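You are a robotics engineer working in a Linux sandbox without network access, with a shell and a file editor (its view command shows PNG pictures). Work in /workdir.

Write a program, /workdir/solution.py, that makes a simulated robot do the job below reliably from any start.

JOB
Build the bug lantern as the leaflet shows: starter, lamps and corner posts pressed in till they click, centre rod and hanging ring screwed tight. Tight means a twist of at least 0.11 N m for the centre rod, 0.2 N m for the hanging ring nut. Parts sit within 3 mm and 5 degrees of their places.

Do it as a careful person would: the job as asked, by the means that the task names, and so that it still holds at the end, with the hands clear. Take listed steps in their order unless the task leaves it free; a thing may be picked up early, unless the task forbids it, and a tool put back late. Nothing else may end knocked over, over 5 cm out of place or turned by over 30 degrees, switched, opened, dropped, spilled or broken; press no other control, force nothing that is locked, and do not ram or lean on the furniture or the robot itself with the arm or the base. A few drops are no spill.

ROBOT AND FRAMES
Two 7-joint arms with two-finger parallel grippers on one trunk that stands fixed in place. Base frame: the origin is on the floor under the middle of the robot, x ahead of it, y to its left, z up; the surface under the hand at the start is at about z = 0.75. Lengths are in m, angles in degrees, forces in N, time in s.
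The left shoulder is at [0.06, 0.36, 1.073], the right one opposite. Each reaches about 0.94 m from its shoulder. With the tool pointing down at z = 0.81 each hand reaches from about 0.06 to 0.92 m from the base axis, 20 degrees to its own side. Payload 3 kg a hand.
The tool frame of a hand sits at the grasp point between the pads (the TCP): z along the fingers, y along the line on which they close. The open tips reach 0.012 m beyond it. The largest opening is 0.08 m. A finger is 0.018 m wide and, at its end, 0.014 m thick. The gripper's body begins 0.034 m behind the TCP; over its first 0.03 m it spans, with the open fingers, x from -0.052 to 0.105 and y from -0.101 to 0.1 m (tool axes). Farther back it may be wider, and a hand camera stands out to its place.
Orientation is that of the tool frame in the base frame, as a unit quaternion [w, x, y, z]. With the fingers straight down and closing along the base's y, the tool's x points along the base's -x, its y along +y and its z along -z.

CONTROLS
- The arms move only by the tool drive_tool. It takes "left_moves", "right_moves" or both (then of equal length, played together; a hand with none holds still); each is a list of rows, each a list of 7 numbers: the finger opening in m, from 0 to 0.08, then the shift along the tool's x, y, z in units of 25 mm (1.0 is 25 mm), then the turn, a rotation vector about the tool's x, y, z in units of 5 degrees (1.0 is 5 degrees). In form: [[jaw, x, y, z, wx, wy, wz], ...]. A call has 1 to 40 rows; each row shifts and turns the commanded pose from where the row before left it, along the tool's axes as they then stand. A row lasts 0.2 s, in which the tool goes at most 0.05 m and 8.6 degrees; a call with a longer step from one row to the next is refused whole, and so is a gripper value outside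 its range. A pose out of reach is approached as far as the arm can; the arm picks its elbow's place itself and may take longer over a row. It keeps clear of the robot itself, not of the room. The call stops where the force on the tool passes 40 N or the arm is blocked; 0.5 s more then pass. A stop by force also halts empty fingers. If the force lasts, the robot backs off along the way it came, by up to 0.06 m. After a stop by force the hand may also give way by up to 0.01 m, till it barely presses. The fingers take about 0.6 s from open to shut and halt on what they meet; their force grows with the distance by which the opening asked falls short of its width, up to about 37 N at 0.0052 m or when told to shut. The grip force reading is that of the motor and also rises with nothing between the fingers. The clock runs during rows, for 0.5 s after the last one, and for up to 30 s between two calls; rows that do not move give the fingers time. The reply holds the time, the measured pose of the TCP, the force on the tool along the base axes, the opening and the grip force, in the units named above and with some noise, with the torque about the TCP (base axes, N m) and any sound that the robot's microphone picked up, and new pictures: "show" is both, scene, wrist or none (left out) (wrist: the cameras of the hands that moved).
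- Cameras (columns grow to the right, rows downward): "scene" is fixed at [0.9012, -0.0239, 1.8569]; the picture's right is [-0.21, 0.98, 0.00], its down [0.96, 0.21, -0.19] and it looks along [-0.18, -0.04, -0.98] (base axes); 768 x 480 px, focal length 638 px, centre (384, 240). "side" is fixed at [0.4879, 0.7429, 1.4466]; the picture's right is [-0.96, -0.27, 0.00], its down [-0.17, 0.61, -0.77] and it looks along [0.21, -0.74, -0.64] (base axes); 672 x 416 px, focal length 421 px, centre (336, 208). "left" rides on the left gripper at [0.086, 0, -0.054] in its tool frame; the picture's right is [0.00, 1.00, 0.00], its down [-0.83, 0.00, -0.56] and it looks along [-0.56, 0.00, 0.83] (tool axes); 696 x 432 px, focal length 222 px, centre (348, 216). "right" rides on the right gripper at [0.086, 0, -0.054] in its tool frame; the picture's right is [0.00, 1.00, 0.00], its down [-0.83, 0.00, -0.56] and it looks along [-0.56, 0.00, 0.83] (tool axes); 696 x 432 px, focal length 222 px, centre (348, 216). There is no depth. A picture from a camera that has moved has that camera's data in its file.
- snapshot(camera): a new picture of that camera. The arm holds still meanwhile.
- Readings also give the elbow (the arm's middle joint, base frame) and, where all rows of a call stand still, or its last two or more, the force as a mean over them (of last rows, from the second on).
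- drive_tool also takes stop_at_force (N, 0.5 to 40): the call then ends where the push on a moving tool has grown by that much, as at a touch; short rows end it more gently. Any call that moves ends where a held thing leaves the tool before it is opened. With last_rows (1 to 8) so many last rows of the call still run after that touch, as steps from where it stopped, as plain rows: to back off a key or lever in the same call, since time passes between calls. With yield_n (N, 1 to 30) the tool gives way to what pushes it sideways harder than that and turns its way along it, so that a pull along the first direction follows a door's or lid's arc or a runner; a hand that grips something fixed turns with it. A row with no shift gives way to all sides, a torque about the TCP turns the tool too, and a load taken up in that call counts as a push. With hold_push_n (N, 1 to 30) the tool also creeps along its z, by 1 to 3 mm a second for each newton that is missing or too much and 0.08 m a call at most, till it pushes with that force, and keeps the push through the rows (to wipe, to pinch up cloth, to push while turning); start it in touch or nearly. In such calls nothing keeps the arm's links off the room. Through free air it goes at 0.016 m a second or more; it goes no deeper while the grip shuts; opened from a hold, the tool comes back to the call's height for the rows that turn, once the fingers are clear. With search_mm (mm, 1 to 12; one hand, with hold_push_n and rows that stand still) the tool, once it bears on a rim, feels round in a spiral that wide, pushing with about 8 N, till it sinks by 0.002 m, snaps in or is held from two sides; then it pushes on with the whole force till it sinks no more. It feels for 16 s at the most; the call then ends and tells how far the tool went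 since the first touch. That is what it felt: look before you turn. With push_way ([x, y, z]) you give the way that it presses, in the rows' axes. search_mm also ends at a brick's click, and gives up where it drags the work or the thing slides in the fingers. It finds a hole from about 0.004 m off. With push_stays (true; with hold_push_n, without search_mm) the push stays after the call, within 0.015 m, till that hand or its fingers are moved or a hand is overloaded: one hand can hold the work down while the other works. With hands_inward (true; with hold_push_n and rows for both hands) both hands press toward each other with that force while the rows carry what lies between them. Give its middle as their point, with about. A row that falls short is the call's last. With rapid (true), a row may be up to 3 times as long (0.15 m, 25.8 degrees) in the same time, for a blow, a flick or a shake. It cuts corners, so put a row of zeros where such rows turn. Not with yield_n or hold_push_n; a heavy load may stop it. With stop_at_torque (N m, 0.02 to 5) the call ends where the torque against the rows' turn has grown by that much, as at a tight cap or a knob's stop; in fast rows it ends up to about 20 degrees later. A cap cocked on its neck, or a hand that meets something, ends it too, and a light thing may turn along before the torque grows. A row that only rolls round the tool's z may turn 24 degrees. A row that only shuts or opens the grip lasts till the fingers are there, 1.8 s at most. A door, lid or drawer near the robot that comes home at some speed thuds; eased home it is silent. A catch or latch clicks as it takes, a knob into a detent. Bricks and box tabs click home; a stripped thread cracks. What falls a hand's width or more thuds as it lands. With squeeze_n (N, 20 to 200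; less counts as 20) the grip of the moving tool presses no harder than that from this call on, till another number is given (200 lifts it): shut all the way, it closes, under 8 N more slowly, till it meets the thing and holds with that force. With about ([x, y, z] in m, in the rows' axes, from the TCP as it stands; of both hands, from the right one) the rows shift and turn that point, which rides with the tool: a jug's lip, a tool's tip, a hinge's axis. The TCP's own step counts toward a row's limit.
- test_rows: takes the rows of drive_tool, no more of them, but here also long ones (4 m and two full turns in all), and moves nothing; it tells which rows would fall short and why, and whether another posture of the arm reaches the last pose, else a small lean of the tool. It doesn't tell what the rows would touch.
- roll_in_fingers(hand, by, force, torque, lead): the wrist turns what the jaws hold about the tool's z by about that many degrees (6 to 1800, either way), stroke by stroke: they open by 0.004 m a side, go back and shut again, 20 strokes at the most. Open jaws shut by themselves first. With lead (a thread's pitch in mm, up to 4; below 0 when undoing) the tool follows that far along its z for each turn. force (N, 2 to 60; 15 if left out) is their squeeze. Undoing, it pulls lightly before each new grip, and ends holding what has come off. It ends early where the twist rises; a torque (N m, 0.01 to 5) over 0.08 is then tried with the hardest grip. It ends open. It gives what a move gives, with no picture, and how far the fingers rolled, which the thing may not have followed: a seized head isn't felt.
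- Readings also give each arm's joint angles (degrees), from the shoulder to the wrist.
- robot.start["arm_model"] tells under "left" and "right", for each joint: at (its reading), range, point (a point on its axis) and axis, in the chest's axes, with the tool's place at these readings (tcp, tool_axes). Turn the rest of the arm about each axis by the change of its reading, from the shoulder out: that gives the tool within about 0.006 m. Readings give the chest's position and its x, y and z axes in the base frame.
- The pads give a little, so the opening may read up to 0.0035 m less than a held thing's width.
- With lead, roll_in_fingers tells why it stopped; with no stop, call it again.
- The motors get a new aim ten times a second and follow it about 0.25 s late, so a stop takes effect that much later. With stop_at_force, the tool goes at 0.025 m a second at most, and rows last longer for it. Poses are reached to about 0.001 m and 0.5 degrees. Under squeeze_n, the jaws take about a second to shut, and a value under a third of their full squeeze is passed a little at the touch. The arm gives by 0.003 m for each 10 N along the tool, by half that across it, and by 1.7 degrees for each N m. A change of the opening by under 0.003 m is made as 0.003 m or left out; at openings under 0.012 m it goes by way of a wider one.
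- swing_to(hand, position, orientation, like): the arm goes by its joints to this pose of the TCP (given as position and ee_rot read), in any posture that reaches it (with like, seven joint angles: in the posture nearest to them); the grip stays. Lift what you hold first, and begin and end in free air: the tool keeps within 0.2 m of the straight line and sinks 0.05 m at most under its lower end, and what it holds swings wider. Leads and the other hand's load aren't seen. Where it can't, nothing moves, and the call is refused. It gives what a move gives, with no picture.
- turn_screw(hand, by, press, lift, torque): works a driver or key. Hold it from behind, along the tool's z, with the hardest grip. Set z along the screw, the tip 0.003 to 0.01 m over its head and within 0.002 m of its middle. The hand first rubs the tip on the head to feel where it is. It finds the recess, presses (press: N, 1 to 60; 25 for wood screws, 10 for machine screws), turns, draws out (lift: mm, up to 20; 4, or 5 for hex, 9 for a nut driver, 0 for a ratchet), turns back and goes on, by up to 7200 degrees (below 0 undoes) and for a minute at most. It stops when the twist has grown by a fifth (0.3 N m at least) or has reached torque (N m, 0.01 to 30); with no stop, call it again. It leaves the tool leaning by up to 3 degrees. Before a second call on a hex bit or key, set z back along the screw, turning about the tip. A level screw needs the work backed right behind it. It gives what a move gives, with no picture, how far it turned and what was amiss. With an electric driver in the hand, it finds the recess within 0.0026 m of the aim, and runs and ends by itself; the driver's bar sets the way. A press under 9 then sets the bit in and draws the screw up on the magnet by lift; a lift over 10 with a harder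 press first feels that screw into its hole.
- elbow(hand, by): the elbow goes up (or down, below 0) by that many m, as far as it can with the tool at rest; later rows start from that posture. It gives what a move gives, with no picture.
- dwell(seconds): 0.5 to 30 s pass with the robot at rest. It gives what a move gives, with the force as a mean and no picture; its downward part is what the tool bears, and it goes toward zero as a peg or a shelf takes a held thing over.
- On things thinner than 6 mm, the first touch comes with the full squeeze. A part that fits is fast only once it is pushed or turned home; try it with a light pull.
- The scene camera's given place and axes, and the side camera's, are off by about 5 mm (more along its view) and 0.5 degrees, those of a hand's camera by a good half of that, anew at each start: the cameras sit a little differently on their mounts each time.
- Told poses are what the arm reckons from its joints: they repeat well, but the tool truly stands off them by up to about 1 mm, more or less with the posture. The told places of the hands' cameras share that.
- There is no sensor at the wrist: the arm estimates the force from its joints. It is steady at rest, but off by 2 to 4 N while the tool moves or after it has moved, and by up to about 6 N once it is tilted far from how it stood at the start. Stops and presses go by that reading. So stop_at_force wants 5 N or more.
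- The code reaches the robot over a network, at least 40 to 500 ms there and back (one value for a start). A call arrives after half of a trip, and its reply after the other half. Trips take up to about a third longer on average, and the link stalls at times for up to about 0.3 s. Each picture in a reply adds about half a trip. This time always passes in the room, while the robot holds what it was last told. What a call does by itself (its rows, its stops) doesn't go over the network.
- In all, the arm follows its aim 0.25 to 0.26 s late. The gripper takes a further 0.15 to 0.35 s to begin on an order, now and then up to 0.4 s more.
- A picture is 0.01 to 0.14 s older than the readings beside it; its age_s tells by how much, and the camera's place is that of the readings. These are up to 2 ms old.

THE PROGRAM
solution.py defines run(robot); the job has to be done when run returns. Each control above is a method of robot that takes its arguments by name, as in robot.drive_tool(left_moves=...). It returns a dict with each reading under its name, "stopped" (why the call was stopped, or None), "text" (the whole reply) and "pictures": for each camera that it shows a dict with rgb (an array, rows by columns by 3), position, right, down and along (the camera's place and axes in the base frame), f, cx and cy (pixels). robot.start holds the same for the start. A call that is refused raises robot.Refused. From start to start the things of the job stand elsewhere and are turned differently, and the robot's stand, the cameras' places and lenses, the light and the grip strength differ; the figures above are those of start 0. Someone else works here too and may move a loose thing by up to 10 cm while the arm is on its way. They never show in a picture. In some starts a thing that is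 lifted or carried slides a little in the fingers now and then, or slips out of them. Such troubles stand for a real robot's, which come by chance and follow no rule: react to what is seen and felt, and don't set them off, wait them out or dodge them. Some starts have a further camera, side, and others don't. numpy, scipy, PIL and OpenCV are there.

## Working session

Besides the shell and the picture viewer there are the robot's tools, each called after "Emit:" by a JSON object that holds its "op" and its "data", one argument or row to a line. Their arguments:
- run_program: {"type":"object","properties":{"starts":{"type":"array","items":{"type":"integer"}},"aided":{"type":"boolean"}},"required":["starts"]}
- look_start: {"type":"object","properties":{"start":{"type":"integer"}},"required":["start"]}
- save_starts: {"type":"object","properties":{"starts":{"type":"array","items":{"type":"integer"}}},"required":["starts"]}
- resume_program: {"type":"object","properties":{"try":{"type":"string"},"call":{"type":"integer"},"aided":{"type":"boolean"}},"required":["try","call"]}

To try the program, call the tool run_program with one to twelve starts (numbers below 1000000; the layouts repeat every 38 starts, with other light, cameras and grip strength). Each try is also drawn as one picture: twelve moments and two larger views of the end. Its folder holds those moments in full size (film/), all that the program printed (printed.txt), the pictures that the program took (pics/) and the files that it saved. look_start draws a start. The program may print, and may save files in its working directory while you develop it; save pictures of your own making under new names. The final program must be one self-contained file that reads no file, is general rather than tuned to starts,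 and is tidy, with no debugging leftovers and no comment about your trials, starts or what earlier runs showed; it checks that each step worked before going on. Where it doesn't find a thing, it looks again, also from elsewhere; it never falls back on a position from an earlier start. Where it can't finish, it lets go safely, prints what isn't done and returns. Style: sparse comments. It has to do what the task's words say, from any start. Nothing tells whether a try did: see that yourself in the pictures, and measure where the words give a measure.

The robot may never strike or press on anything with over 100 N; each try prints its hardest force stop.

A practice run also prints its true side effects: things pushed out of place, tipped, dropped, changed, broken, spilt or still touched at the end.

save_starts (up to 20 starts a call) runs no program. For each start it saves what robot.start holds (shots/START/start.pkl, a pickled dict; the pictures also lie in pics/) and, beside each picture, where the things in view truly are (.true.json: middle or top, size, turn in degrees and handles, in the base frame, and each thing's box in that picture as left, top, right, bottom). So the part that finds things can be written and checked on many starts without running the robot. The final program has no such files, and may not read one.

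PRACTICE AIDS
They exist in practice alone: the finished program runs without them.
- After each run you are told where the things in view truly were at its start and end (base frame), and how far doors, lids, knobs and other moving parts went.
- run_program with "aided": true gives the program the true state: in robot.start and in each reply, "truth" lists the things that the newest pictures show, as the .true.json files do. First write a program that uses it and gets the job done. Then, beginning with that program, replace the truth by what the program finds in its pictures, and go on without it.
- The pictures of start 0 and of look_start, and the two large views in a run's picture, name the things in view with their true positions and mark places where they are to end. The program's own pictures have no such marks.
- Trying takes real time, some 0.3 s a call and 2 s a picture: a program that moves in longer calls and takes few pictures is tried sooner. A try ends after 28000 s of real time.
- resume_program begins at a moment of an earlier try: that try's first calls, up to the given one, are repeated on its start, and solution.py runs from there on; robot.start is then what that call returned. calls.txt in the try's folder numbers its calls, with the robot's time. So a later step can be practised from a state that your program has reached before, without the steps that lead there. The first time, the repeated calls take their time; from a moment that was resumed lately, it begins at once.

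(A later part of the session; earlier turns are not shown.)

```bash
cd /workdir/src; cat d_hand.py; head -c 18000 e_plan.py
```

```text
# ---------------------------------------------------------------- arms and hands

class Setback(Exception):
    """A step did not go as planned."""


class Missing(Setback):
    """A search of the whole table came to nothing."""


class Arm:
    """One arm's kinematics, for many postures at once."""

    def __init__(self, start, name):
        model = start['arm_model'][name]
        chest = frame(1000 * np.array(start['chest position']), *start['chest axes'])
        self.zero = np.array(model['at'], float)
        self.points = apply(chest, 1000 * np.array(model['point']))
        self.axes = unit(np.array(model['axis']) @ chest[:3, :3].T)
        self.tool = chest @ frame(1000 * np.array(model['tcp']), *model['tool_axes'])
        self.low, self.high = (np.array(model['range']) + [9, -9]).T
        self.low[3] = 34

    def forward(self, joints):
        """The tool's pose, and a point and the direction of each joint's axis."""
        R, t, points, axes = np.tile(np.eye(3), (len(joints), 1, 1)), np.zeros((len(joints), 3)), [], []
        for p, a, angle in zip(self.points, self.axes, np.radians(joints - self.zero).T[:, :, None, None]):
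            points.append(R @ p + t)
            axes.append(R @ a)
            K = np.cross(np.eye(3), a)
            R = R @ (np.eye(3) + np.sin(angle) * K + (1 - np.cos(angle)) * K @ K)
            t = points[-1] - R @ p
        T = np.tile(np.eye(4), (len(joints), 1, 1))
        T[:, :3, :3], T[:, :3, 3] = R, t
        return T @ self.tool, np.stack(points, 1), np.stack(axes, 1)

    def guess(self, goals):
        reach = goals[:, :3, 3] - 200 * goals[:, :3, 2] - self.points[0]
        joints = np.tile([0.0, 30, 0, 80, 0, 70, 0], (len(goals), 1))
        joints[:, 0] = np.degrees(np.arctan2(reach[:, 1], reach[:, 0])) * np.sign(self.axes[0, 2])
        T, _, axes = self.forward(joints)
        rest = Rotation.from_matrix(goals[:, :3, :3] @ T[:, :3, :3].transpose(0, 2, 1)).as_quat()
        roll = 2 * np.degrees(np.arctan2((rest[:, :3] * axes[:, 6]).sum(1), rest[:, 3]))
        middle = (self.low[6] + self.high[6]) / 2
        joints[:, 6] = np.clip(middle + wrap(roll - middle), self.low[6], self.high[6])
        return joints

    def solve(self, goals, joints=None):
        """Joint angles for the goals, and by how much the tool then misses each."""
        joints = self.guess(goals) if joints is None else np.tile(joints, (len(goals), 1))
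        for _ in range(30):
            T, points, axes = self.forward(joints)
            swing = Rotation.from_matrix(goals[:, :3, :3] @ T[:, :3, :3].transpose(0, 2, 1)).as_rotvec()
            error = np.hstack([goals[:, :3, 3] - T[:, :3, 3], 300 * swing])
            if abs(error).max() < 0.05:
                break
            J = np.concatenate([np.cross(axes, T[:, None, :3, 3] - points), 300 * axes], 2)
            for _ in range(2):
                step = np.degrees(J @ np.linalg.solve(J.transpose(0, 2, 1) @ J + 100 * np.eye(6), error[..., None]))[..., 0]
                J = J * ~((joints <= self.low) & (step < 0) | (joints >= self.high) & (step > 0))[..., None]
            step /= np.maximum(1, abs(step).max(1, keepdims=True) / 15)
            joints = np.clip(joints + step, self.low, self.high)
        return joints, np.linalg.norm(error, axis=1)

    def knuckles(self, joints):
        """Middles of balls of radius LINK that cover the wrist and the forearm."""
        T, points, axes = self.forward(joints)
        wrist, back = points[:, 5], unit(points[:, 3] - points[:, 5])
        balls = [wrist + d * back + s * axes[:, 5] for d in (0, 90, 180, 280) for s in (-40, 40)]
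        return np.stack(balls + [(wrist + T[:, :3, 3] - 207 * T[:, :3, 2]) / 2], 1)


class Hand:
    def __init__(self, robot, name):
        self.robot, self.name, self.side = robot, name, 1 if name == 'left' else -1
        self.arm, self.camera, self.jaw = Arm(robot.start, name), Camera(), 80.0
        self.part = self.grip = self.source = self.taken = None
        self.clicks = 0
        self.read(robot.start)

    def read(self, reply):
        w, x, y, z = reply[self.name + '_ee_rot']
        self.pose = frame(1000 * np.array(reply[self.name + '_position']), *Rotation.from_quat([x, y, z, w]).as_matrix().T)
        self.joints = np.array(reply[self.name + '_joint angles'])
        self.gap = 1000 * reply[self.name + '_finger_gap']
        self.force = np.array(reply[self.name + '_wrist_force'])
        self.torque = np.array(reply[self.name + '_torque'])
        self.stopped = reply['stopped'] or ''
        self.clicks += 'snap' in str(reply.get('heard'))

    def rows(self, poses, stride=45.0):
        rows, here = [], self.pose
        for goal in poses:
            d = untwist(inv(here) @ goal)
            count = int(max(np.linalg.norm(d[:3]) / stride, np.linalg.norm(d[3:]) / 8.2)) + 1
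            rows += [np.r_[d[:3] @ turn(d[3:], k / count)[:3, :3], d[3:]] / count for k in range(count)]
            here = goal
        return rows

    def scaled(self, rows):
        jaw = min(float(self.jaw), 80) / 1000
        return {self.name + '_moves': [[jaw, *(row / [25, 25, 25, 5, 5, 5]).tolist()] for row in rows]}

    def drive(self, rows, still=0, **options):
        """Plays the rows. Returns whether a stop that was asked for ended them."""
        rows = list(rows) + [np.zeros(6)] * still
        for first in range(0, len(rows), 40):
            self.read(self.robot.drive_tool(**self.scaled(rows[first:first + 40]), **options))
            if 'left the tool' in self.stopped or (self.stopped and not options):
                raise Setback(f'the {self.name} hand {self.stopped}')
            if self.stopped:
                return True
        return False

    def move(self, *poses, stride=45.0, still=0, **options):
        return self.drive(self.rows(poses, stride), still, **options)

    def lift(self, height):
        self.move(above(self.pose, height), still=2)

    def roll(self, angle):
        count = int(abs(angle) / 23) + 1
        self.drive([np.r_[np.zeros(5), angle / count]] * count)

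    def lower(self, goal, beyond, slack, force=6):
        """Comes down to the goal or until something bears. Returns how far above the goal it ended."""
        for _ in range(4):
            before = self.pose[2, 3]
            stopped = self.move(above(goal, -beyond), stop_at_force=force)
            if not stopped or self.pose[2, 3] - goal[2, 3] < slack or before - self.pose[2, 3] < 1:
                break
        return self.pose[2, 3] - goal[2, 3]

    def feel(self):
        """Feels round for the opening that the held part stands over."""
        self.drive([], 6, hold_push_n=9, search_mm=5, push_way=(-self.pose[2, :3]).tolist())

    def press(self, clicks, idle):
        """Pushes straight down, giving way sideways, until there has been a further click."""
        start, pushed = self.pose[:3, 3], np.zeros(3)
        while self.clicks == clicks and pushed[2] > -45:
            spare = 39 - np.linalg.norm(self.force)
            step = np.r_[np.clip(0.15 * (self.force - idle)[:2], -1, 1), -9 if spare < 2 else -min(3, spare / 2.5)]
            pushed += step
            if self.move(shift(step) @ self.pose, stop_at_force=40):
                return
        self.move(shift(self.pose[:3, 3] - start - pushed) @ self.pose)

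    def tug(self):
        """Whether the held part stays where it is under a light pull."""
        self.drive([], 2)
        before = self.pose[2, 3]
        self.lift(4)
        rise = self.pose[2, 3] - before
        note('  tug', round(rise, 2))  # dev
        self.lift(-4)
        return rise < 2.5

    def swing(self, goal):
        x, y, z, w = Rotation.from_matrix(goal[:3, :3]).as_quat().tolist()
        like = self.arm.solve(goal[None])[0][0].tolist()
        self.read(self.robot.swing_to(hand=self.name, position=(goal[:3, 3] / 1000).tolist(), orientation=[w, x, y, z], like=like))
        self.drive([], 2)

    def falls_short(self, poses):
        rows = self.rows(poses)
        return len(rows) <= 40 and 'short by' in self.robot.test_rows(**self.scaled(rows))['text']

    def open(self, width):
        self.jaw = width
        self.drive([], 1)

    def look(self):
        view = View(self.robot.snapshot(camera=self.name)['pictures'][self.name], self.camera, self.gap)
        self.pose = view.tool
        return view

    def bodies(self):
        return [(BODY, self.pose)] + finger_bodies(self.pose, self.gap)


# ---------------------------------------------------------------- planning

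THREAD, PITCH = 6.0, 1.0
FIRST_TURN, STROKE, NUDGE = 60.0, 180.0, 20.0
FREE_RUN = 360 * THREAD / PITCH - NUDGE
HOVER, BEARING = 55.0, 2.5


@dataclass(eq=False)
class Thing:
    """Its place is in the frame of its holder (a hand or another thing) if it has one; None while it is lost."""
    kind: Kind
    place: np.ndarray = None
    holder: object = None
    done: bool = False
    turned: float = 0.0
    twists: tuple = ()

    @property
    def pose(self):
        return self.place if self.holder is None else self.holder.pose @ self.place

    @property
    def known(self):
        return self.place is not None and (not isinstance(self.holder, Thing) or self.holder.known)

    @property
    def tight(self):
        """Whether the last twists that it took show it to be tight; the fewer they are, the more they must show."""
        return any(np.mean(self.twists[-n:]) > self.kind.tight * (1 + 0.55 / np.sqrt(n)) for n in range(2, len(self.twists) + 1))

    def put(self, pose, holder=None):
        self.holder, self.place = holder, pose if holder is None else inv(holder.pose) @ pose


@dataclass(eq=False)
class Grip:
    """tool is the tool's pose in the part's frame. The jaws come at it turned by skew, and square it up as they shut.
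    With a drag (x, y, angle) the fingertips only press on the part."""
    tool: np.ndarray
    spot: Spot
    cost: float
    skew: float = 0.0
    drag: tuple = None

    def at(self, pose):
        tool = pose @ self.tool
        return spun(tool, tool[:3, 3], Z, self.skew) if self.skew else tool

    @property
    def opening(self):
        return min(80.0, self.spot.width + 12 + abs(self.skew) / 2.5)

    @property
    def release(self):
        return self.spot.width + 6


@dataclass(eq=False)
class Placing:
    """seat is the part's pose in the holder's frame; the hand lets go when the part is `early` mm above it."""
    holder: Thing
    seat: np.ndarray
    early: float
    cost: float


@functools.cache
def hand_volume(gap):
    """The boxes of the fingers and those of the rest of the hand."""
    fingers = np.array(FINGER_BOXES) + [0, 0, gap / 2, gap / 2, 0, 0]
    return np.vstack([fingers, fingers[:, [0, 1, 3, 2, 4, 5]] * [1, 1, -1, -1, 1, 1]]), np.array(HAND_BOXES) + [-2, 2] * 3


def room(points, tool, gap, most=12.0):
    """How far the hand at this pose stays from the points, up to `most`."""
    local = tool[:3, :3].T.astype(np.float32) @ points.T - (tool[:3, 3] @ tool[:3, :3]).astype(np.float32)[:, None]
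    local = local[:, (local[2] < 11 + most) & (abs(local[0]) < 116 + most) & (abs(local[1]) < 106 + most)]
    fingers, body = hand_volume(round(gap))
    for boxes, p in ((fingers, local[:, abs(local[0]) < 10 + most]), (body, local[:, local[2] < most - 32])):
        x, y, z = (np.maximum(boxes[:, 2 * k, None] - p[k], p[k] - boxes[:, 2 * k + 1, None]) for k in range(3))
        most = np.maximum(np.maximum(x, y), z).min(initial=most)
    return float(most)


def headroom(tool, gap):
    """The heights of the fingers and of the rest of the hand above the table."""
    return [(boxes.reshape(-1, 3, 2) * tool[2, :3, None]).min(2).sum(1).min() + tool[2, 3] - TABLE for boxes in hand_volume(round(gap))]


def skin_of(bodies):
    return np.vstack([apply(T, shape.skin) for shape, T in bodies] or [np.zeros(3)]).astype(np.float32)


def pointing(target, way, lean):
    """A pose at the target whose camera and wrist lie toward the horizontal direction `way`."""
    return shift(target) @ turn(Z, np.degrees(np.arctan2(way[1], way[0]))) @ turn(Y, lean) @ turn(X, 180)


def dragged(tool, move):
    """The stages of a shift along x and y with a turn about the tool, as transforms in the base frame."""
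    return [shift(s * move[0], s * move[1], 0) @ spun(UP, tool[:3, 3], Z, s * move[2]) for s in np.arange(1, 9) / 8]


def all_grips(kind, pose=UP):
    level = np.cross(Z, pose[:3, 2]) @ pose[:3, :3]
    levelled = turn(Z, np.degrees(np.arctan2(level[1], level[0])) if np.linalg.norm(level) > 0.3 else 0)
    leans = [turn(Y, lean) @ turn(X, 180) for lean in (*range(-180, 180, 15), -127, -53, -10, 10, 53, 127)]
    return [Grip(shift(spot.x, 0, spot.z) @ (levelled if spot.spins is ROUND else UP) @ spin @ lean, spot, spot.cost)
            for spot in kind.spots for spin in spot.spins for lean in leans]


def standing(kind, grip, leeway):
    """How the part has to be tilted for the hand to stand it up with this grip; None if that cannot be done.
    With leeway the hand may let go so much higher, and lean so much farther."""
    for tilt in (0, kind.rights):
        pose = turn(unit(np.cross(Z, grip.tool[:3, 2])), tilt)
        tool = above(pose, TABLE - apply(pose, kind.shape.skin)[:, 2].min()) @ grip.tool
        fingers, body = headroom(tool, grip.release)
        if angle_between(tool[:3, 2], -Z) < 56 + leeway and max(2 - fingers, 8 - body) < leeway:
            return pose
    return None


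class Planner:
    def __init__(self, hands, things):
        self.hands, self.things, self.failed = hands, things, []
        self.base, self.rack, self.tray, self.leaflet, *self.parts = things

    def other(self, hand):
        return self.hands[hand is self.hands[0]]

    def bodies(self, *without):
        return [(t.kind.shape, t.pose) for t in self.things if t.known and t not in without and t.holder not in without]

    def has_failed(self, hand, pose):
        """Whether the hand has come to grief at this pose, or over it."""
        return any(h is hand and np.linalg.norm((T - pose)[:2, 3]) + apart(T, pose)[1] < 8 and -5 < (T - pose)[2, 3] < 130
                   for h, T in self.failed)

    def strain(self, hand, tools, gaps, points, stroke=0.0, lean=64.0):
        """How awkward each pose is for the hand, coming down from above; infinite where it cannot be done."""
        leans = angle_between(tools[:, :3, 2], -Z)
        costs, upright = np.full(len(tools), np.inf), np.flatnonzero(leans < lean)
        if not len(upright):
            return costs
        keys = np.c_[tools[upright].reshape(-1, 16), gaps[upright]].round(2) + 0.0
        _, first, back = np.unique(keys, axis=0, return_index=True, return_inverse=True)
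        poses, gaps = tools[upright[first]], gaps[upright[first]]
        joints, miss = hand.arm.solve(poses)
        end, balls = joints[:, 6] - hand.side * stroke, hand.arm.knuckles(joints)
        links = np.minimum(cKDTree(points).query(balls, distance_upper_bound=LINK + 30)[0], balls[..., 2] - TABLE).min(1) - LINK
        margin = np.minimum(joints - hand.arm.low, hand.arm.high - joints)
        found = np.maximum(0, [15, 15, 15, 22, 15, 15, 15] - margin).sum(1) / 7 + abs(joints[:, 6] - hand.joints[6]) / 500
        found += np.maximum(0, -hand.side * poses[:, 1, 3] - 120) / 20
        found[(miss > 1) | (links < 0) | (end < hand.arm.low[6]) | (end > hand.arm.high[6])] = np.inf
        near = points[np.linalg.norm(points[:, :2] - poses[:, :2, 3].mean(0), axis=1) < 330]
        for i in np.flatnonzero(found < np.inf):
            fingers, body = headroom(poses[i], gaps[i])
            free = 0.0 if fingers < 1 or self.has_failed(hand, poses[i]) else min(body, 12.0)
            for height in (0, 14, 40):
                free = room(near, above(poses[i], height), gaps[i], free) if free > 0.5 else free
            found[i] += 6 / (free + 0.5) + 12 / (links[i] + 4) if free > 0.5 else np.inf
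        costs[upright] = found[back.ravel()] + leans[upright] / 30 + np.maximum(0, leans[upright] - 50) / 5
        return costs

    @staticmethod
    def floor(part, pose):
        return apply(pose, part.kind.shape.skin)[:, 2].min() - TABLE

    def reaches(self, part, skews=(18, -18, 30, -30)):
        """The grips on a resting part that come from above with level jaws and keep off its support."""
        pose, floor, grips = part.pose, self.floor(part, part.pose), []
        for grip in all_grips(part.kind, pose):
            tool = pose @ grip.tool
            if tool[2, 2] < -0.45 and abs(tool[2, 1]) < 0.14:
                finger = headroom(tool, grip.opening)[0]
                lift = max(0, floor + 2.2 - finger)
                turns = (0, *skews) if grip.spot.amid and abs(pose[2, 2]) < 0.2 else (0,)
                grips += [Grip(inv(pose) @ above(tool, lift + extra), grip.spot, grip.cost + extra / 3 + (skew / 9) ** 2, skew)
                          for extra in (0, 4)[:1 + (finger < floor + 8)] if lift + extra < 14 for skew in turns]
        return grips

    @staticmethod
    def touches(part):
        """Ways to set the fingertips on the back of a lying part: close together at its foot, or apart along it."""
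        pose, shape, grips = part.pose, part.kind.shape, []
        skin, sideways = apply(pose, shape.skin), unit(np.cross(pose[:3, 2], Z))
        for (z, gap), yaw in itertools.product(((12, 4), (61, 20), (78, 20)), range(0, 360, 30)):
            askew, point, way = abs(wrap(yaw, 180)), apply(pose, [0, 0, z]), apply(turn(Z, yaw), sideways)
            if abs(pose[2, 2]) < 0.3 and z < 2 * shape.middle[2] and (gap < 10 or askew < 45):
                top = skin[np.linalg.norm((skin - point)[:, :2], axis=1) < gap / 2 + 18, 2].max()
                grips += [Grip(inv(pose) @ pointing([*(point - short * way)[:2], top + 3], way, -lean) @ shift(8.75, 0, -10),
                               Spot(0, z, gap - 12, [yaw]), 55 + short + abs(lean - 45) / 5 + askew / 45)
                          for lean in (30, 45, 52) for short in (0, 4, 8)]
        return grips

    def drags(self, hand, part):
        """Ways to drag a part that lies beyond any grip to where it can be gripped, or at least toward there."""
        start, points, skin = part.pose, skin_of(self.bodies(part)), apply(part.pose, part.kind.shape.skin[::8])
        tree = cKDTree(points[points[:, 2] > TABLE + self.floor(part, start) + 2, :2])
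        least = np.minimum(8, tree.query(skin[:, :2])[0].min() + np.linspace(-0.5, 6, 8))
        right, left = self.tray.pose[1, 3] - 230, self.rack.pose[1, 3] + 230

        def hardship(T):
            ends = (apply(T @ start, np.outer([0.25, 1.75], part.kind.shape.middle)) - hand.arm.points[0])[:, :2]
            remote = np.maximum(np.linalg.norm(ends, axis=1), 750) - 100 * abs(unit(ends) @ (T @ start)[:2, 2])
            return remote.min() - np.minimum(tree.query(apply(T, skin)[:, :2])[0], 35).mean()

        touches, found, now = {}, [], hardship(UP)
        for touch in self.ranked(hand, self.touches(part), part):
            touches.setdefault((touch.spot.z, *touch.spot.spins), touch)
        for touch in list(touches.values())[:6]:
            tool = start @ touch.tool
            moves = RNG.uniform([-70, -90, -70], [30, 90, 70], (150, 3)) * RNG.uniform(0.4, 1, (150, 3))
            stages = np.array([dragged(tool, move) for move in moves])
            swept = skin @ stages[..., :2, :3].swapaxes(2, 3) + stages[..., None, :2, 3]
            clear = (tree.query(swept)[0].min(2) > least).all(1)
            clear &= abs(swept[:, -1, :, 1] - (left + right) / 2).max(1) < max(left - right, np.ptp([left, right, *skin[:, 1]])) / 2
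            clear &= hand.arm.solve(stages[:, -1] @ tool, hand.arm.solve(tool[None])[0])[1] < 1
            moves, stages = moves[clear], stages[clear]
            tools = (stages[:, 1::3] @ above(tool, -3 - BEARING)).reshape(-1, 4, 4)
            costs = self.strain(hand, tools, np.full(len(tools), touch.opening), points)
            found += [(replace(touch, cost=touch.cost + cost / 2 + np.linalg.norm(move) / 40, drag=tuple(move)), T, now - hardship(T))
                      for move, T, cost in zip(moves, stages[:, -1], costs.reshape(-1, 3).max(1)) if cost < np.inf]
        ways, onward = [], self.prospects(hand, part, self.reaches(part)) if found else []
        for way, T, gain in sorted(found, key=lambda f: f[0].cost - f[2] / 3)[:30]:
            part.put(T @ start)
            ways += [replace(way, cost=way.cost + g.cost / 4) for g in self.ranked(hand, onward, part)[:1]]
            ways += [replace(way, cost=way.cost + 100 - gain / 3)] if gain > 8 else []
        part.put(start)
        return ways

    def ranked(self, hand, grips, part, stroke=0.0):
        """Those of the grips that the hand can take on the part, easiest first."""
        costs = self.strain(hand, np.reshape([g.at(part.pose) for g in grips], (-1, 4, 4)),
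                            np.array([g.opening for g in grips]), skin_of(self.bodies()), stroke)
        others = skin_of(self.bodies(part))
        return sorted((replace(g, cost=g.cost + c) for g, c in zip(grips, costs)
                       if c < np.inf and room(others, g.at(part.pose), g.spot.width, 1) > 0), key=lambda g: g.cost)

    def picks(self, hand, part):
        return self.ranked(hand, self.reaches(part), part)

    def placings(self, hand, part, grips, holder, seats=None):
        """For each grip, the easiest way to set the part into a free seat of the base or the rack, or None."""
        kind, taken = part.kind, [t.place[:3, 3] for t in self.things if t.holder is holder]
        seats = seats or [seat @ S for seat in (kind.seats if holder is self.base else RACK_SLOTS.get(kind.name, ()))
                          for S in kind.turns if all(np.linalg.norm(seat[:3, 3] - p) > 12 for p in taken)]
        ways = list(itertools.product(seats, (0, 4, 7) if kind.shape is GRID else (0,)))
        if not ways or not grips:
            return [None] * len(grips)
        gaps, points = np.repeat([g.release for g in grips], len(ways)), skin_of(self.bodies(part))
        poses, tools = np.array([above(holder.pose @ seat, early) for seat, early in ways]), np.array([g.tool for g in grips])
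        costs = np.max([self.strain(hand, (poses @ turn(Z, -angle) @ tools[:, None]).reshape(-1, 4, 4), gaps, points, lean=kind.lean)
                        for angle in (0, FIRST_TURN)[:1 + (kind.fastening == 'screw')]], 0).reshape(len(grips), -1)
        far_first = [-0.01, 0.04 * hand.side * (kind.shape is LAMP), 0]
        costs += [3 + early / 7 + holder.pose[:3, :3] @ seat[:3, 3] @ far_first for seat, early in ways]
        if kind.fastening == 'press':
            costs += np.maximum(0, angle_between(abs(tools[:, :3, 2]), Z) - 20)[:, None] / 2
            costs[np.linalg.norm(tools[:, :2, 3], axis=1) > 7] = np.inf
        return [Placing(holder, *ways[row.argmin()], row.min()) if row.min() < np.inf else None for row in costs]

    def prospects(self, hand, part, grips):
        """The grips, costed by what follows: a seat, standing the part up or just turning it round."""
        leans = [angle_between((part.pose @ g.tool)[:3, 2], -Z) for g in grips]
        return [replace(g, cost=g.cost + (p.cost if p else 50 + lean / 5 if standing(part.kind, g, 2) is None else 25))
                for g, p, lean in zip(grips, self.placings(hand, part, grips, self.base), leans) if p or part.holder is None]

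    def choose_pick(self, parts):
        """The part, hand and grip that lead to a seat most easily."""
        pairs = list(itertools.product(parts, self.hands))
        ways = [(part, hand, g) for part, hand in pairs for g in self.prospects(hand, part, self.picks(hand, part))]
        if all(g.cost > 50 for _, _, g in ways):
            ways += [(part, hand, g) for part, hand in pairs if part.holder is None for g in self.drags(hand, part)]
        if not ways:
            self.failed.clear()
            raise Setback(f'there is no way to take the {parts[0].kind.name}')
        return min(ways, key=lambda way: way[2].cost)

    def grounded(self, thing, pose, within=5.0, tilt=8.0):
        """The pose set down flat on the table or in the tray beneath it, if it is nearly so."""
        shape = thing.kind.shape
        middle = apply(pose, shape.middle)
        up = max((pose[:3, :3] @ rest[2, :3] for rest in thing.kind.rests), key=lambda up: up[2])
        if angle_between(up, Z) < tilt:
            pose = spun(pose, middle, unit(np.cross(up, Z)), angle_between(up, Z))
        in_tray = thing in self.parts and any((abs(apply(inv(t.pose), middle)[:2]) < [124, 164]).all()
                                              for t in (self.rack, self.tray) if t.known)
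        drop = apply(pose, shape.skin)[:, 2].min() - TABLE - 4 * in_tray
        return above(pose, -drop * (drop < within))

    def free_places(self, hand, rest, points):
        """Poses like the given one, in every yaw, in which the held part would lie clear of everything."""
        part, shape, tree = hand.part, hand.part.kind.shape, cKDTree(points[points[:, 2] > TABLE + 6, :2])
        (x, right, _), left = self.tray.pose[:3, 3], self.rack.pose[1, 3]
        sites = np.array(list(itertools.product(x + np.arange(shape.radius - 100, 200, 12), np.arange(right - 144, left + 145, 12), [TABLE])))
        far = np.maximum(np.linalg.norm((sites - hand.arm.points[0])[:, :2], axis=1) - 700, 0)
        for yaw in range(0, 360, 20):
            lying = turn(Z, yaw) @ shift(-apply(rest, shape.middle)) @ rest
            free = tree.query(sites[:, None, :2] + apply(lying, shape.skin[::len(shape.skin) // 40])[:, :2])[0].min(1)
            merit = np.where((free > 9) & (far < 150), np.minimum(free, 45) - far / 5 + 6 * RNG.random(len(sites)), -np.inf)
            for _ in range(3):
                if merit.max() > -np.inf:
                    site = sites[merit.argmax()]
                    merit[np.linalg.norm(sites - site, axis=1) < 45] = -np.inf
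                    T = self.grounded(part, shift(site) @ lying, 100)
                    fingers, body = headroom(T @ hand.grip.tool, hand.grip.release)
                    yield above(T, max(0, self.floor(part, T) + 2 - fingers, 8 - body))

    def laying(self, hand):
        """The pose in which to set the held part down so that it is easiest to go on from there."""
        part, points = hand.part, skin_of(self.bodies(hand.part))
        held, best = part.place, (np.inf, None)
        for rest 
```

```bash
cd /workdir/src; tail -c +18001 e_plan.py; cat y_drop.py; cat z_dev.py
```

```text
in (hand.source, standing(part.kind, hand.grip, 7)):
            if rest is None:
                continue
            poses, onward = list(self.free_places(hand, rest, points)), {}
            costs = self.strain(hand, np.reshape(poses, (-1, 4, 4)) @ hand.grip.tool, np.full(len(poses), hand.grip.release), points)
            for i in np.flatnonzero(costs < np.inf):
                part.put(self.grounded(part, poses[i], 100, 30))
                onward = onward or {h: self.prospects(h, part, self.reaches(part, ())) for h in self.hands}
                after = [g.cost for h in self.hands for g in self.ranked(h, onward[h], part)]
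                best = min(best, (costs[i] / 2 + min(after, default=100) + RNG.random(), poses[i]), key=lambda way: way[0])
        part.place, part.holder = held, hand
        return best[1]

    def wrench(self, part, spot, leans, span):
        """The hand and grip for turning a started part through the span."""
        grips = [Grip(shift(0, 0, spot.z) @ spin @ turn(Y, lean) @ turn(X, 180), spot, 0.0) for spin in spot.spins for lean in leans]
        ends, ways = part.pose @ turn(Z, -span) @ np.array([g.tool for g in grips]), []
        for hand in self.hands:
            costs = self.strain(hand, ends, np.full(len(ends), grips[0].opening), skin_of(self.bodies(part)))
            costs += apart(hand.pose, part.pose)[0] / 200
            ways += [(hand, g) for g in self.ranked(hand, [replace(g, cost=c) for g, c in zip(grips, costs)], part, span)]
        if all(g.cost == np.inf for _, g in ways):
            self.failed.clear()
            raise Setback(f'there is no way to turn the {part.kind.name}')
        return min(ways, key=lambda way: way[1].cost)

    def arm_room(self, hand, poses, joints, stance=None):
        """How far the hand and its arm stay from the other one, as that stands or at the given pose and joint angles."""
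        other = self.other(hand)
        pose, angles = stance or (other.pose, other.joints)
        load = [(other.part.kind.shape, other.part.pose)] if other.part else []
        points = skin_of([(BODY, pose)] + finger_bodies(pose, other.gap) + load)[::4]
        mine, theirs = hand.arm.knuckles(joints).reshape(-1, 3), other.arm.knuckles(angles[None])[0]
        hand_to_arm = min(room(theirs.astype(np.float32), T, 80, 100 + LINK) for T in poses) - LINK
        arm_to_arm = np.linalg.norm(mine[:, None] - theirs, axis=2).min() - 2 * LINK
        if hand.part:
            carried = skin_of([(hand.part.kind.shape, T @ hand.part.place) for T in poses])[::5]
            hand_to_arm = min(hand_to_arm, room(carried, pose, 80, 100))
        return min(hand_to_arm, arm_to_arm, cKDTree(points).query(mine)[0].min() - LINK,
                   *[room(points, T, 80, 100) for T in poses])

    def route(self, hand, goal, berth=35.0):
        """Poses that lead up, across and down to the goal, clear of everything; None if there are none."""
        points = skin_of(self.bodies(*[h.part for h in self.hands if h.part]))
        tree, load = cKDTree(points), apply(hand.part.place, hand.part.kind.shape.skin[::3]) if hand.part else np.zeros((1, 3))
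        for level in max(hand.pose[2, 3], goal[2, 3]) + np.arange(0, 260, 25):
            a, b = (above(T, level - T[2, 3]) for T in (hand.pose, goal))
            first, last = hand.arm.solve(a[None], hand.joints), hand.arm.solve(b[None])
            steps = np.linspace(0, 1, 60)[:, None]
            joints = first[0] + steps * (last[0] - first[0])
            poses = hand.arm.forward(joints)[0]
            ends = [untwist(inv(P) @ T) * (miss < 2) for P, T, miss in ((poses[0], a, first[1]), (poses[-1], b, last[1]))]
            poses = np.array([P @ twist(ends[0] + s * (ends[1] - ends[0])) for P, s in zip(poses, steps)])
            length = np.r_[0, np.cumsum([max(np.divide(apart(*pair), (44, 8))) for pair in zip(poses, poses[1:])])]
            keep = np.searchsorted(length, np.linspace(0, length[-1], int(1.25 * length[-1]) + 2) - 1e-9)
            poses, joints = poses[keep], joints[keep]
            if (tree.query(np.vstack([apply(T, load) for T in poses]), distance_upper_bound=30)[0].min() > 22
                    and tree.query(hand.arm.knuckles(joints), distance_upper_bound=LINK + 30)[0].min() > LINK + 15
                    and all(room(points, T, 80, 20) >= 20 for T in poses)):
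                joints = np.vstack([joints, hand.arm.solve(goal[None], joints[-1])[0]])
                return [*poses, goal] if self.arm_room(hand, [*poses[1:], goal], joints[1:]) > berth else None
        return None

# ================================================================ practice: parts are let fall on purpose
def which_start(robot):
    for n in range(40):
        d = pickle.load(open(f'/workdir/shots/{n}/start.pkl', 'rb'))
        if all(np.allclose(d[k], robot.start[k], atol=2e-4) for k in ('left_position', 'right_position')) and np.allclose(d['pictures']['scene']['position'], robot.start['pictures']['scene']['position'], atol=1e-4):
            return n


def save_state(job, tag):
    holders = job.things + job.hands
    start = {k: v for k, v in job.robot.start.items() if k in ('arm_model', 'chest position', 'chest axes')}
    pickle.dump(dict(start=start, things=[(t.place, t.holder and holders.index(t.holder), t.done, t.turned) for t in job.things], middle=job.middle, call=SPY.n,
                     cams=[(h.camera.mount, h.camera.wood, h.jaw) for h in job.hands]), open(f'/workdir/tmp/states/{tag}.pkl', 'wb'))
    note('STATE', tag, 'call', SPY.n)


def load_job(robot, tag):
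    global LOG, DUMP, SPY
    LOG, DUMP = open('log.txt', 'w'), open('views.pkl', 'wb')
    S = pickle.load(open(f'/workdir/tmp/states/{tag}.pkl', 'rb'))
    SPY = Spy(robot)
    SPY.start = {**S['start'], **robot.start}
    job = Job(SPY)
    holders = job.things + job.hands
    for t, (t.place, h, t.done, t.turned) in zip(job.things, S['things']):
        t.holder = None if h is None else holders[h]
    for h, (h.camera.mount, h.camera.wood, h.jaw) in zip(job.hands, S['cams']):
        pass
    job.middle = S['middle']
    return job


def let_fall(job, hand, when):
    part = hand.part
    rows = hand.scaled(hand.rows([above(hand.pose, 150)], 44))
    for row in list(rows.values())[0][when:]:
        row[0] = min(0.08, hand.gap / 1000 + 0.03)
    hand.read(job.robot.drive_tool(**rows))
    hand.open(0)
    note('LET FALL', part.kind.name)


# ================================================================ development hooks
import pickle, time, traceback, sys, os
np.set_printoptions(precision=1, suppress=True, linewidth=220)
LOG, DUMP, W0, SPY, CAP = None, None, time.time(), None, 3300
TRUE_NAMES = {'base': 'bug lantern base', 'roof': 'lantern roof', 'starter': 'lamp starter', 'lamp': 'violet lamp'}


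def note(*a):
    print('%5.0f %5.0f %4.0f' % (time.time() - W0, SPY.t if SPY else 0, time.process_time()), *a, file=LOG, flush=True)


def brief(T):
    return '%s z%s yaw %.1f' % (T[:3, 3], (T[:3, 2] * 100).round().astype(int), yaw_of(T))


def versus(kind, pose):
    if pose is None or not SPY:
        return ''
    mid = apply(pose, kind.shape.middle)
    ts = [t for t in SPY.truth or [] if t['name'] == TRUE_NAMES.get(kind.name, kind.name)]
    if not ts:
        return ''
    t = min(ts, key=lambda t: np.linalg.norm(1000 * np.array(t['centre']) - mid))
    return 'ERR %s tilt %.1f/%s yaw %.1f/%s' % (mid - 1000 * np.array(t['centre']), angle_between(pose[:3, 2], Z), t['tilt'], yaw_of(pose), t['yaw'])


def log_view(job, hand, view):
    if DUMP:
        pic = dict(SPY.picture)
        pic['rgb'] = cv2.imencode('.png', pic['rgb'])[1].tobytes()
        state = [(t.kind.name, t.pose if t.known else None, getattr(t.holder, 'name', None) or (t.holder.kind.name if t.holder else None)) for t in job.things]
        pickle.dump(dict(pic=pic, hand=hand.name, gap=hand.gap, mount=hand.camera.mount, wood=hand.camera.wood, state=state, truth=SPY.truth, t=SPY.t,
                         other=(job.other(hand).pose, job.other(hand).gap)), DUMP)
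        DUMP.flush()
    SPY.views += 1
    note('  view', SPY.views - 1, hand.name)


def log_fit(job, thing, pose, credit, tag='refit'):
    note(' ', tag, thing.kind.name, '%.2f' % credit, '' if pose is None else brief(pose), versus(thing.kind, pose))


def log_mounts(job):
    for h in job.hands:
        note('mount', h.name, untwist(inv(MOUNT) @ h.camera.mount).round(2).tolist())


def log_sight(job, hand, k, T, q):
    note('  sight%d %.2f' % (k, q), untwist(inv(hand.pose) @ T @ inv(hand.taken)), versus(hand.part.kind, T))


def grip_text(g):
    return 'spot(%g,%g,w%g) at %s along %s x %s skew %g drag %s cost %.1f' % (g.spot.x, g.spot.z, g.spot.width, g.tool[:3, 3], (100 * g.tool[:3, 2]).round(), (100 * g.tool[:3, 0]).round(), g.skew, g.drag and np.round(g.drag), g.cost)


def log_pick(job, hand, part, grip):
    T = grip.at(part.pose)
    note('PICK', part.kind.name, hand.name, grip_text(grip), 'lean %.0f' % angle_between(T[:3, 2], -Z), hand.arm.solve(T[None])[0][0].round())


def log_placing(job, hand, p):
    T = above(p.holder.pose @ p.seat, p.early) @ inv(hand.part.place)
    note('PLACE', hand.part.kind.name, hand.name, p.seat[:3, 3], 'early', p.early, 'cost %.1f' % p.cost, 'lean %.0f' % angle_between(T[:3, 2], -Z),
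         'room %.1f' % room(skin_of(job.bodies(hand.part)), T, hand.grip.release), hand.arm.solve(T[None])[0][0].round())


def dev_turns():
    return [(t['name'][-4:], t['yaw'], round(1000 * t['centre'][2])) for t in SPY.truth or [] if t['name'] in ('bug lantern base', 'centre rod') or 'ring' in t['name']]


class Spy:
    def __init__(s, robot):
        s.robot, s.start, s.Refused, s.t, s.truth, s.views, s.n = robot, robot.start, robot.Refused, 0, robot.start.get('truth'), 0, 0
        s.all_truth, s.tcps = {}, [np.zeros(3)]
        s.learn()

    def learn(s, r=None):
        tcps = [1000 * np.array(r[h + '_position']) for h in ('left', 'right')] if r and 'left_position' in r else s.tcps
        s.tcps = tcps
        for t in s.truth or []:
            c, old = 1000 * np.array(t['centre']), s.all_truth.setdefault(t['name'], [])
            if not any(np.linalg.norm(c - o) < 8 for o in old):
                if old and min(np.linalg.norm(c - p) for p in tcps) > 125:
                    note('JUMP', t['name'], c, t['yaw'], t['tilt'], 'nearest before', min(old, key=lambda o: np.linalg.norm(c - o)))
                old.append(c)

    def __getattr__(s, name):
        def call(**k):
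            s.n += 1
            try:
                r = getattr(s.robot, name)(**k)
            except s.Refused as e:
                note('    REFUSED', name, e)
                raise
            s.truth, s.t = r.get('truth', s.truth), r.get('time_s', s.t)
            s.learn(r)
            if s.t > CAP:
                raise TimeoutError
            if name == 'snapshot':
                s.picture = r['pictures'][k['camera']]
            elif name == 'test_rows':
                note('    #%d test' % s.n, r['text'][:200])
            else:
                h = k.get('hand') or ('left' if 'left_moves' in k else 'right')
                opts = {a: b for a, b in k.items() if not a.endswith('moves') and a not in ('hand', 'position', 'orientation', 'like')}
                extra = {a: b for a, b in r.items() if a in ('heard', 'fingers rolled', 'strokes', 'stops so far', h + '_mean force') or (name == 'roll_in_fingers' and not a.startswith(('left', 'right', 'chest', 'tr', 'te', 'pi', 'ti')))}
                note('    #%d' % s.n, h[0], name[:5], len(k.get(h + '_moves', [])), opts or '', 1000 * np.array(r[h + '_position']), 'q', np.array(r[h + '_joint angles']).round().astype(int),
                     'F', r[h + '_wrist_force'], 'T', r[h + '_torque'], 'gap %.1f/%.0f' % (1000 * r[h + '_finger_gap'], r[h + '_grasp_force']), (r['stopped'] or '')[:130], extra or '')
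            return r
        return call


def dev_run(robot, only=None, files=True):
    global LOG, DUMP, SPY
    if files:
        LOG, DUMP = open('log.txt', 'w'), open('views.pkl', 'wb')
    SPY = Spy(robot)
    job = Job(SPY)
    persist, advance = job.persist, job.advance

    def skipping(step, done=lambda: True, setbacks=14):
        try:
            persist(step, done, setbacks)
        except StopIteration:
            pass

    def filtered(name):
        if only and not only(job, name):
            raise StopIteration
        advance(name)
    job.persist, job.advance = skipping, filtered
    try:
        try:
            job.build()
        except (Setback, robot.Refused) as e:
            note('GAVE UP', e)
        job.withdraw()
        note('FINISHED', [p.kind.name for p in job.parts if not p.done])
    except Exception:
        note('CRASH', traceback.format_exc())
    return job


def run(robot):
    dev_run(robot)
```

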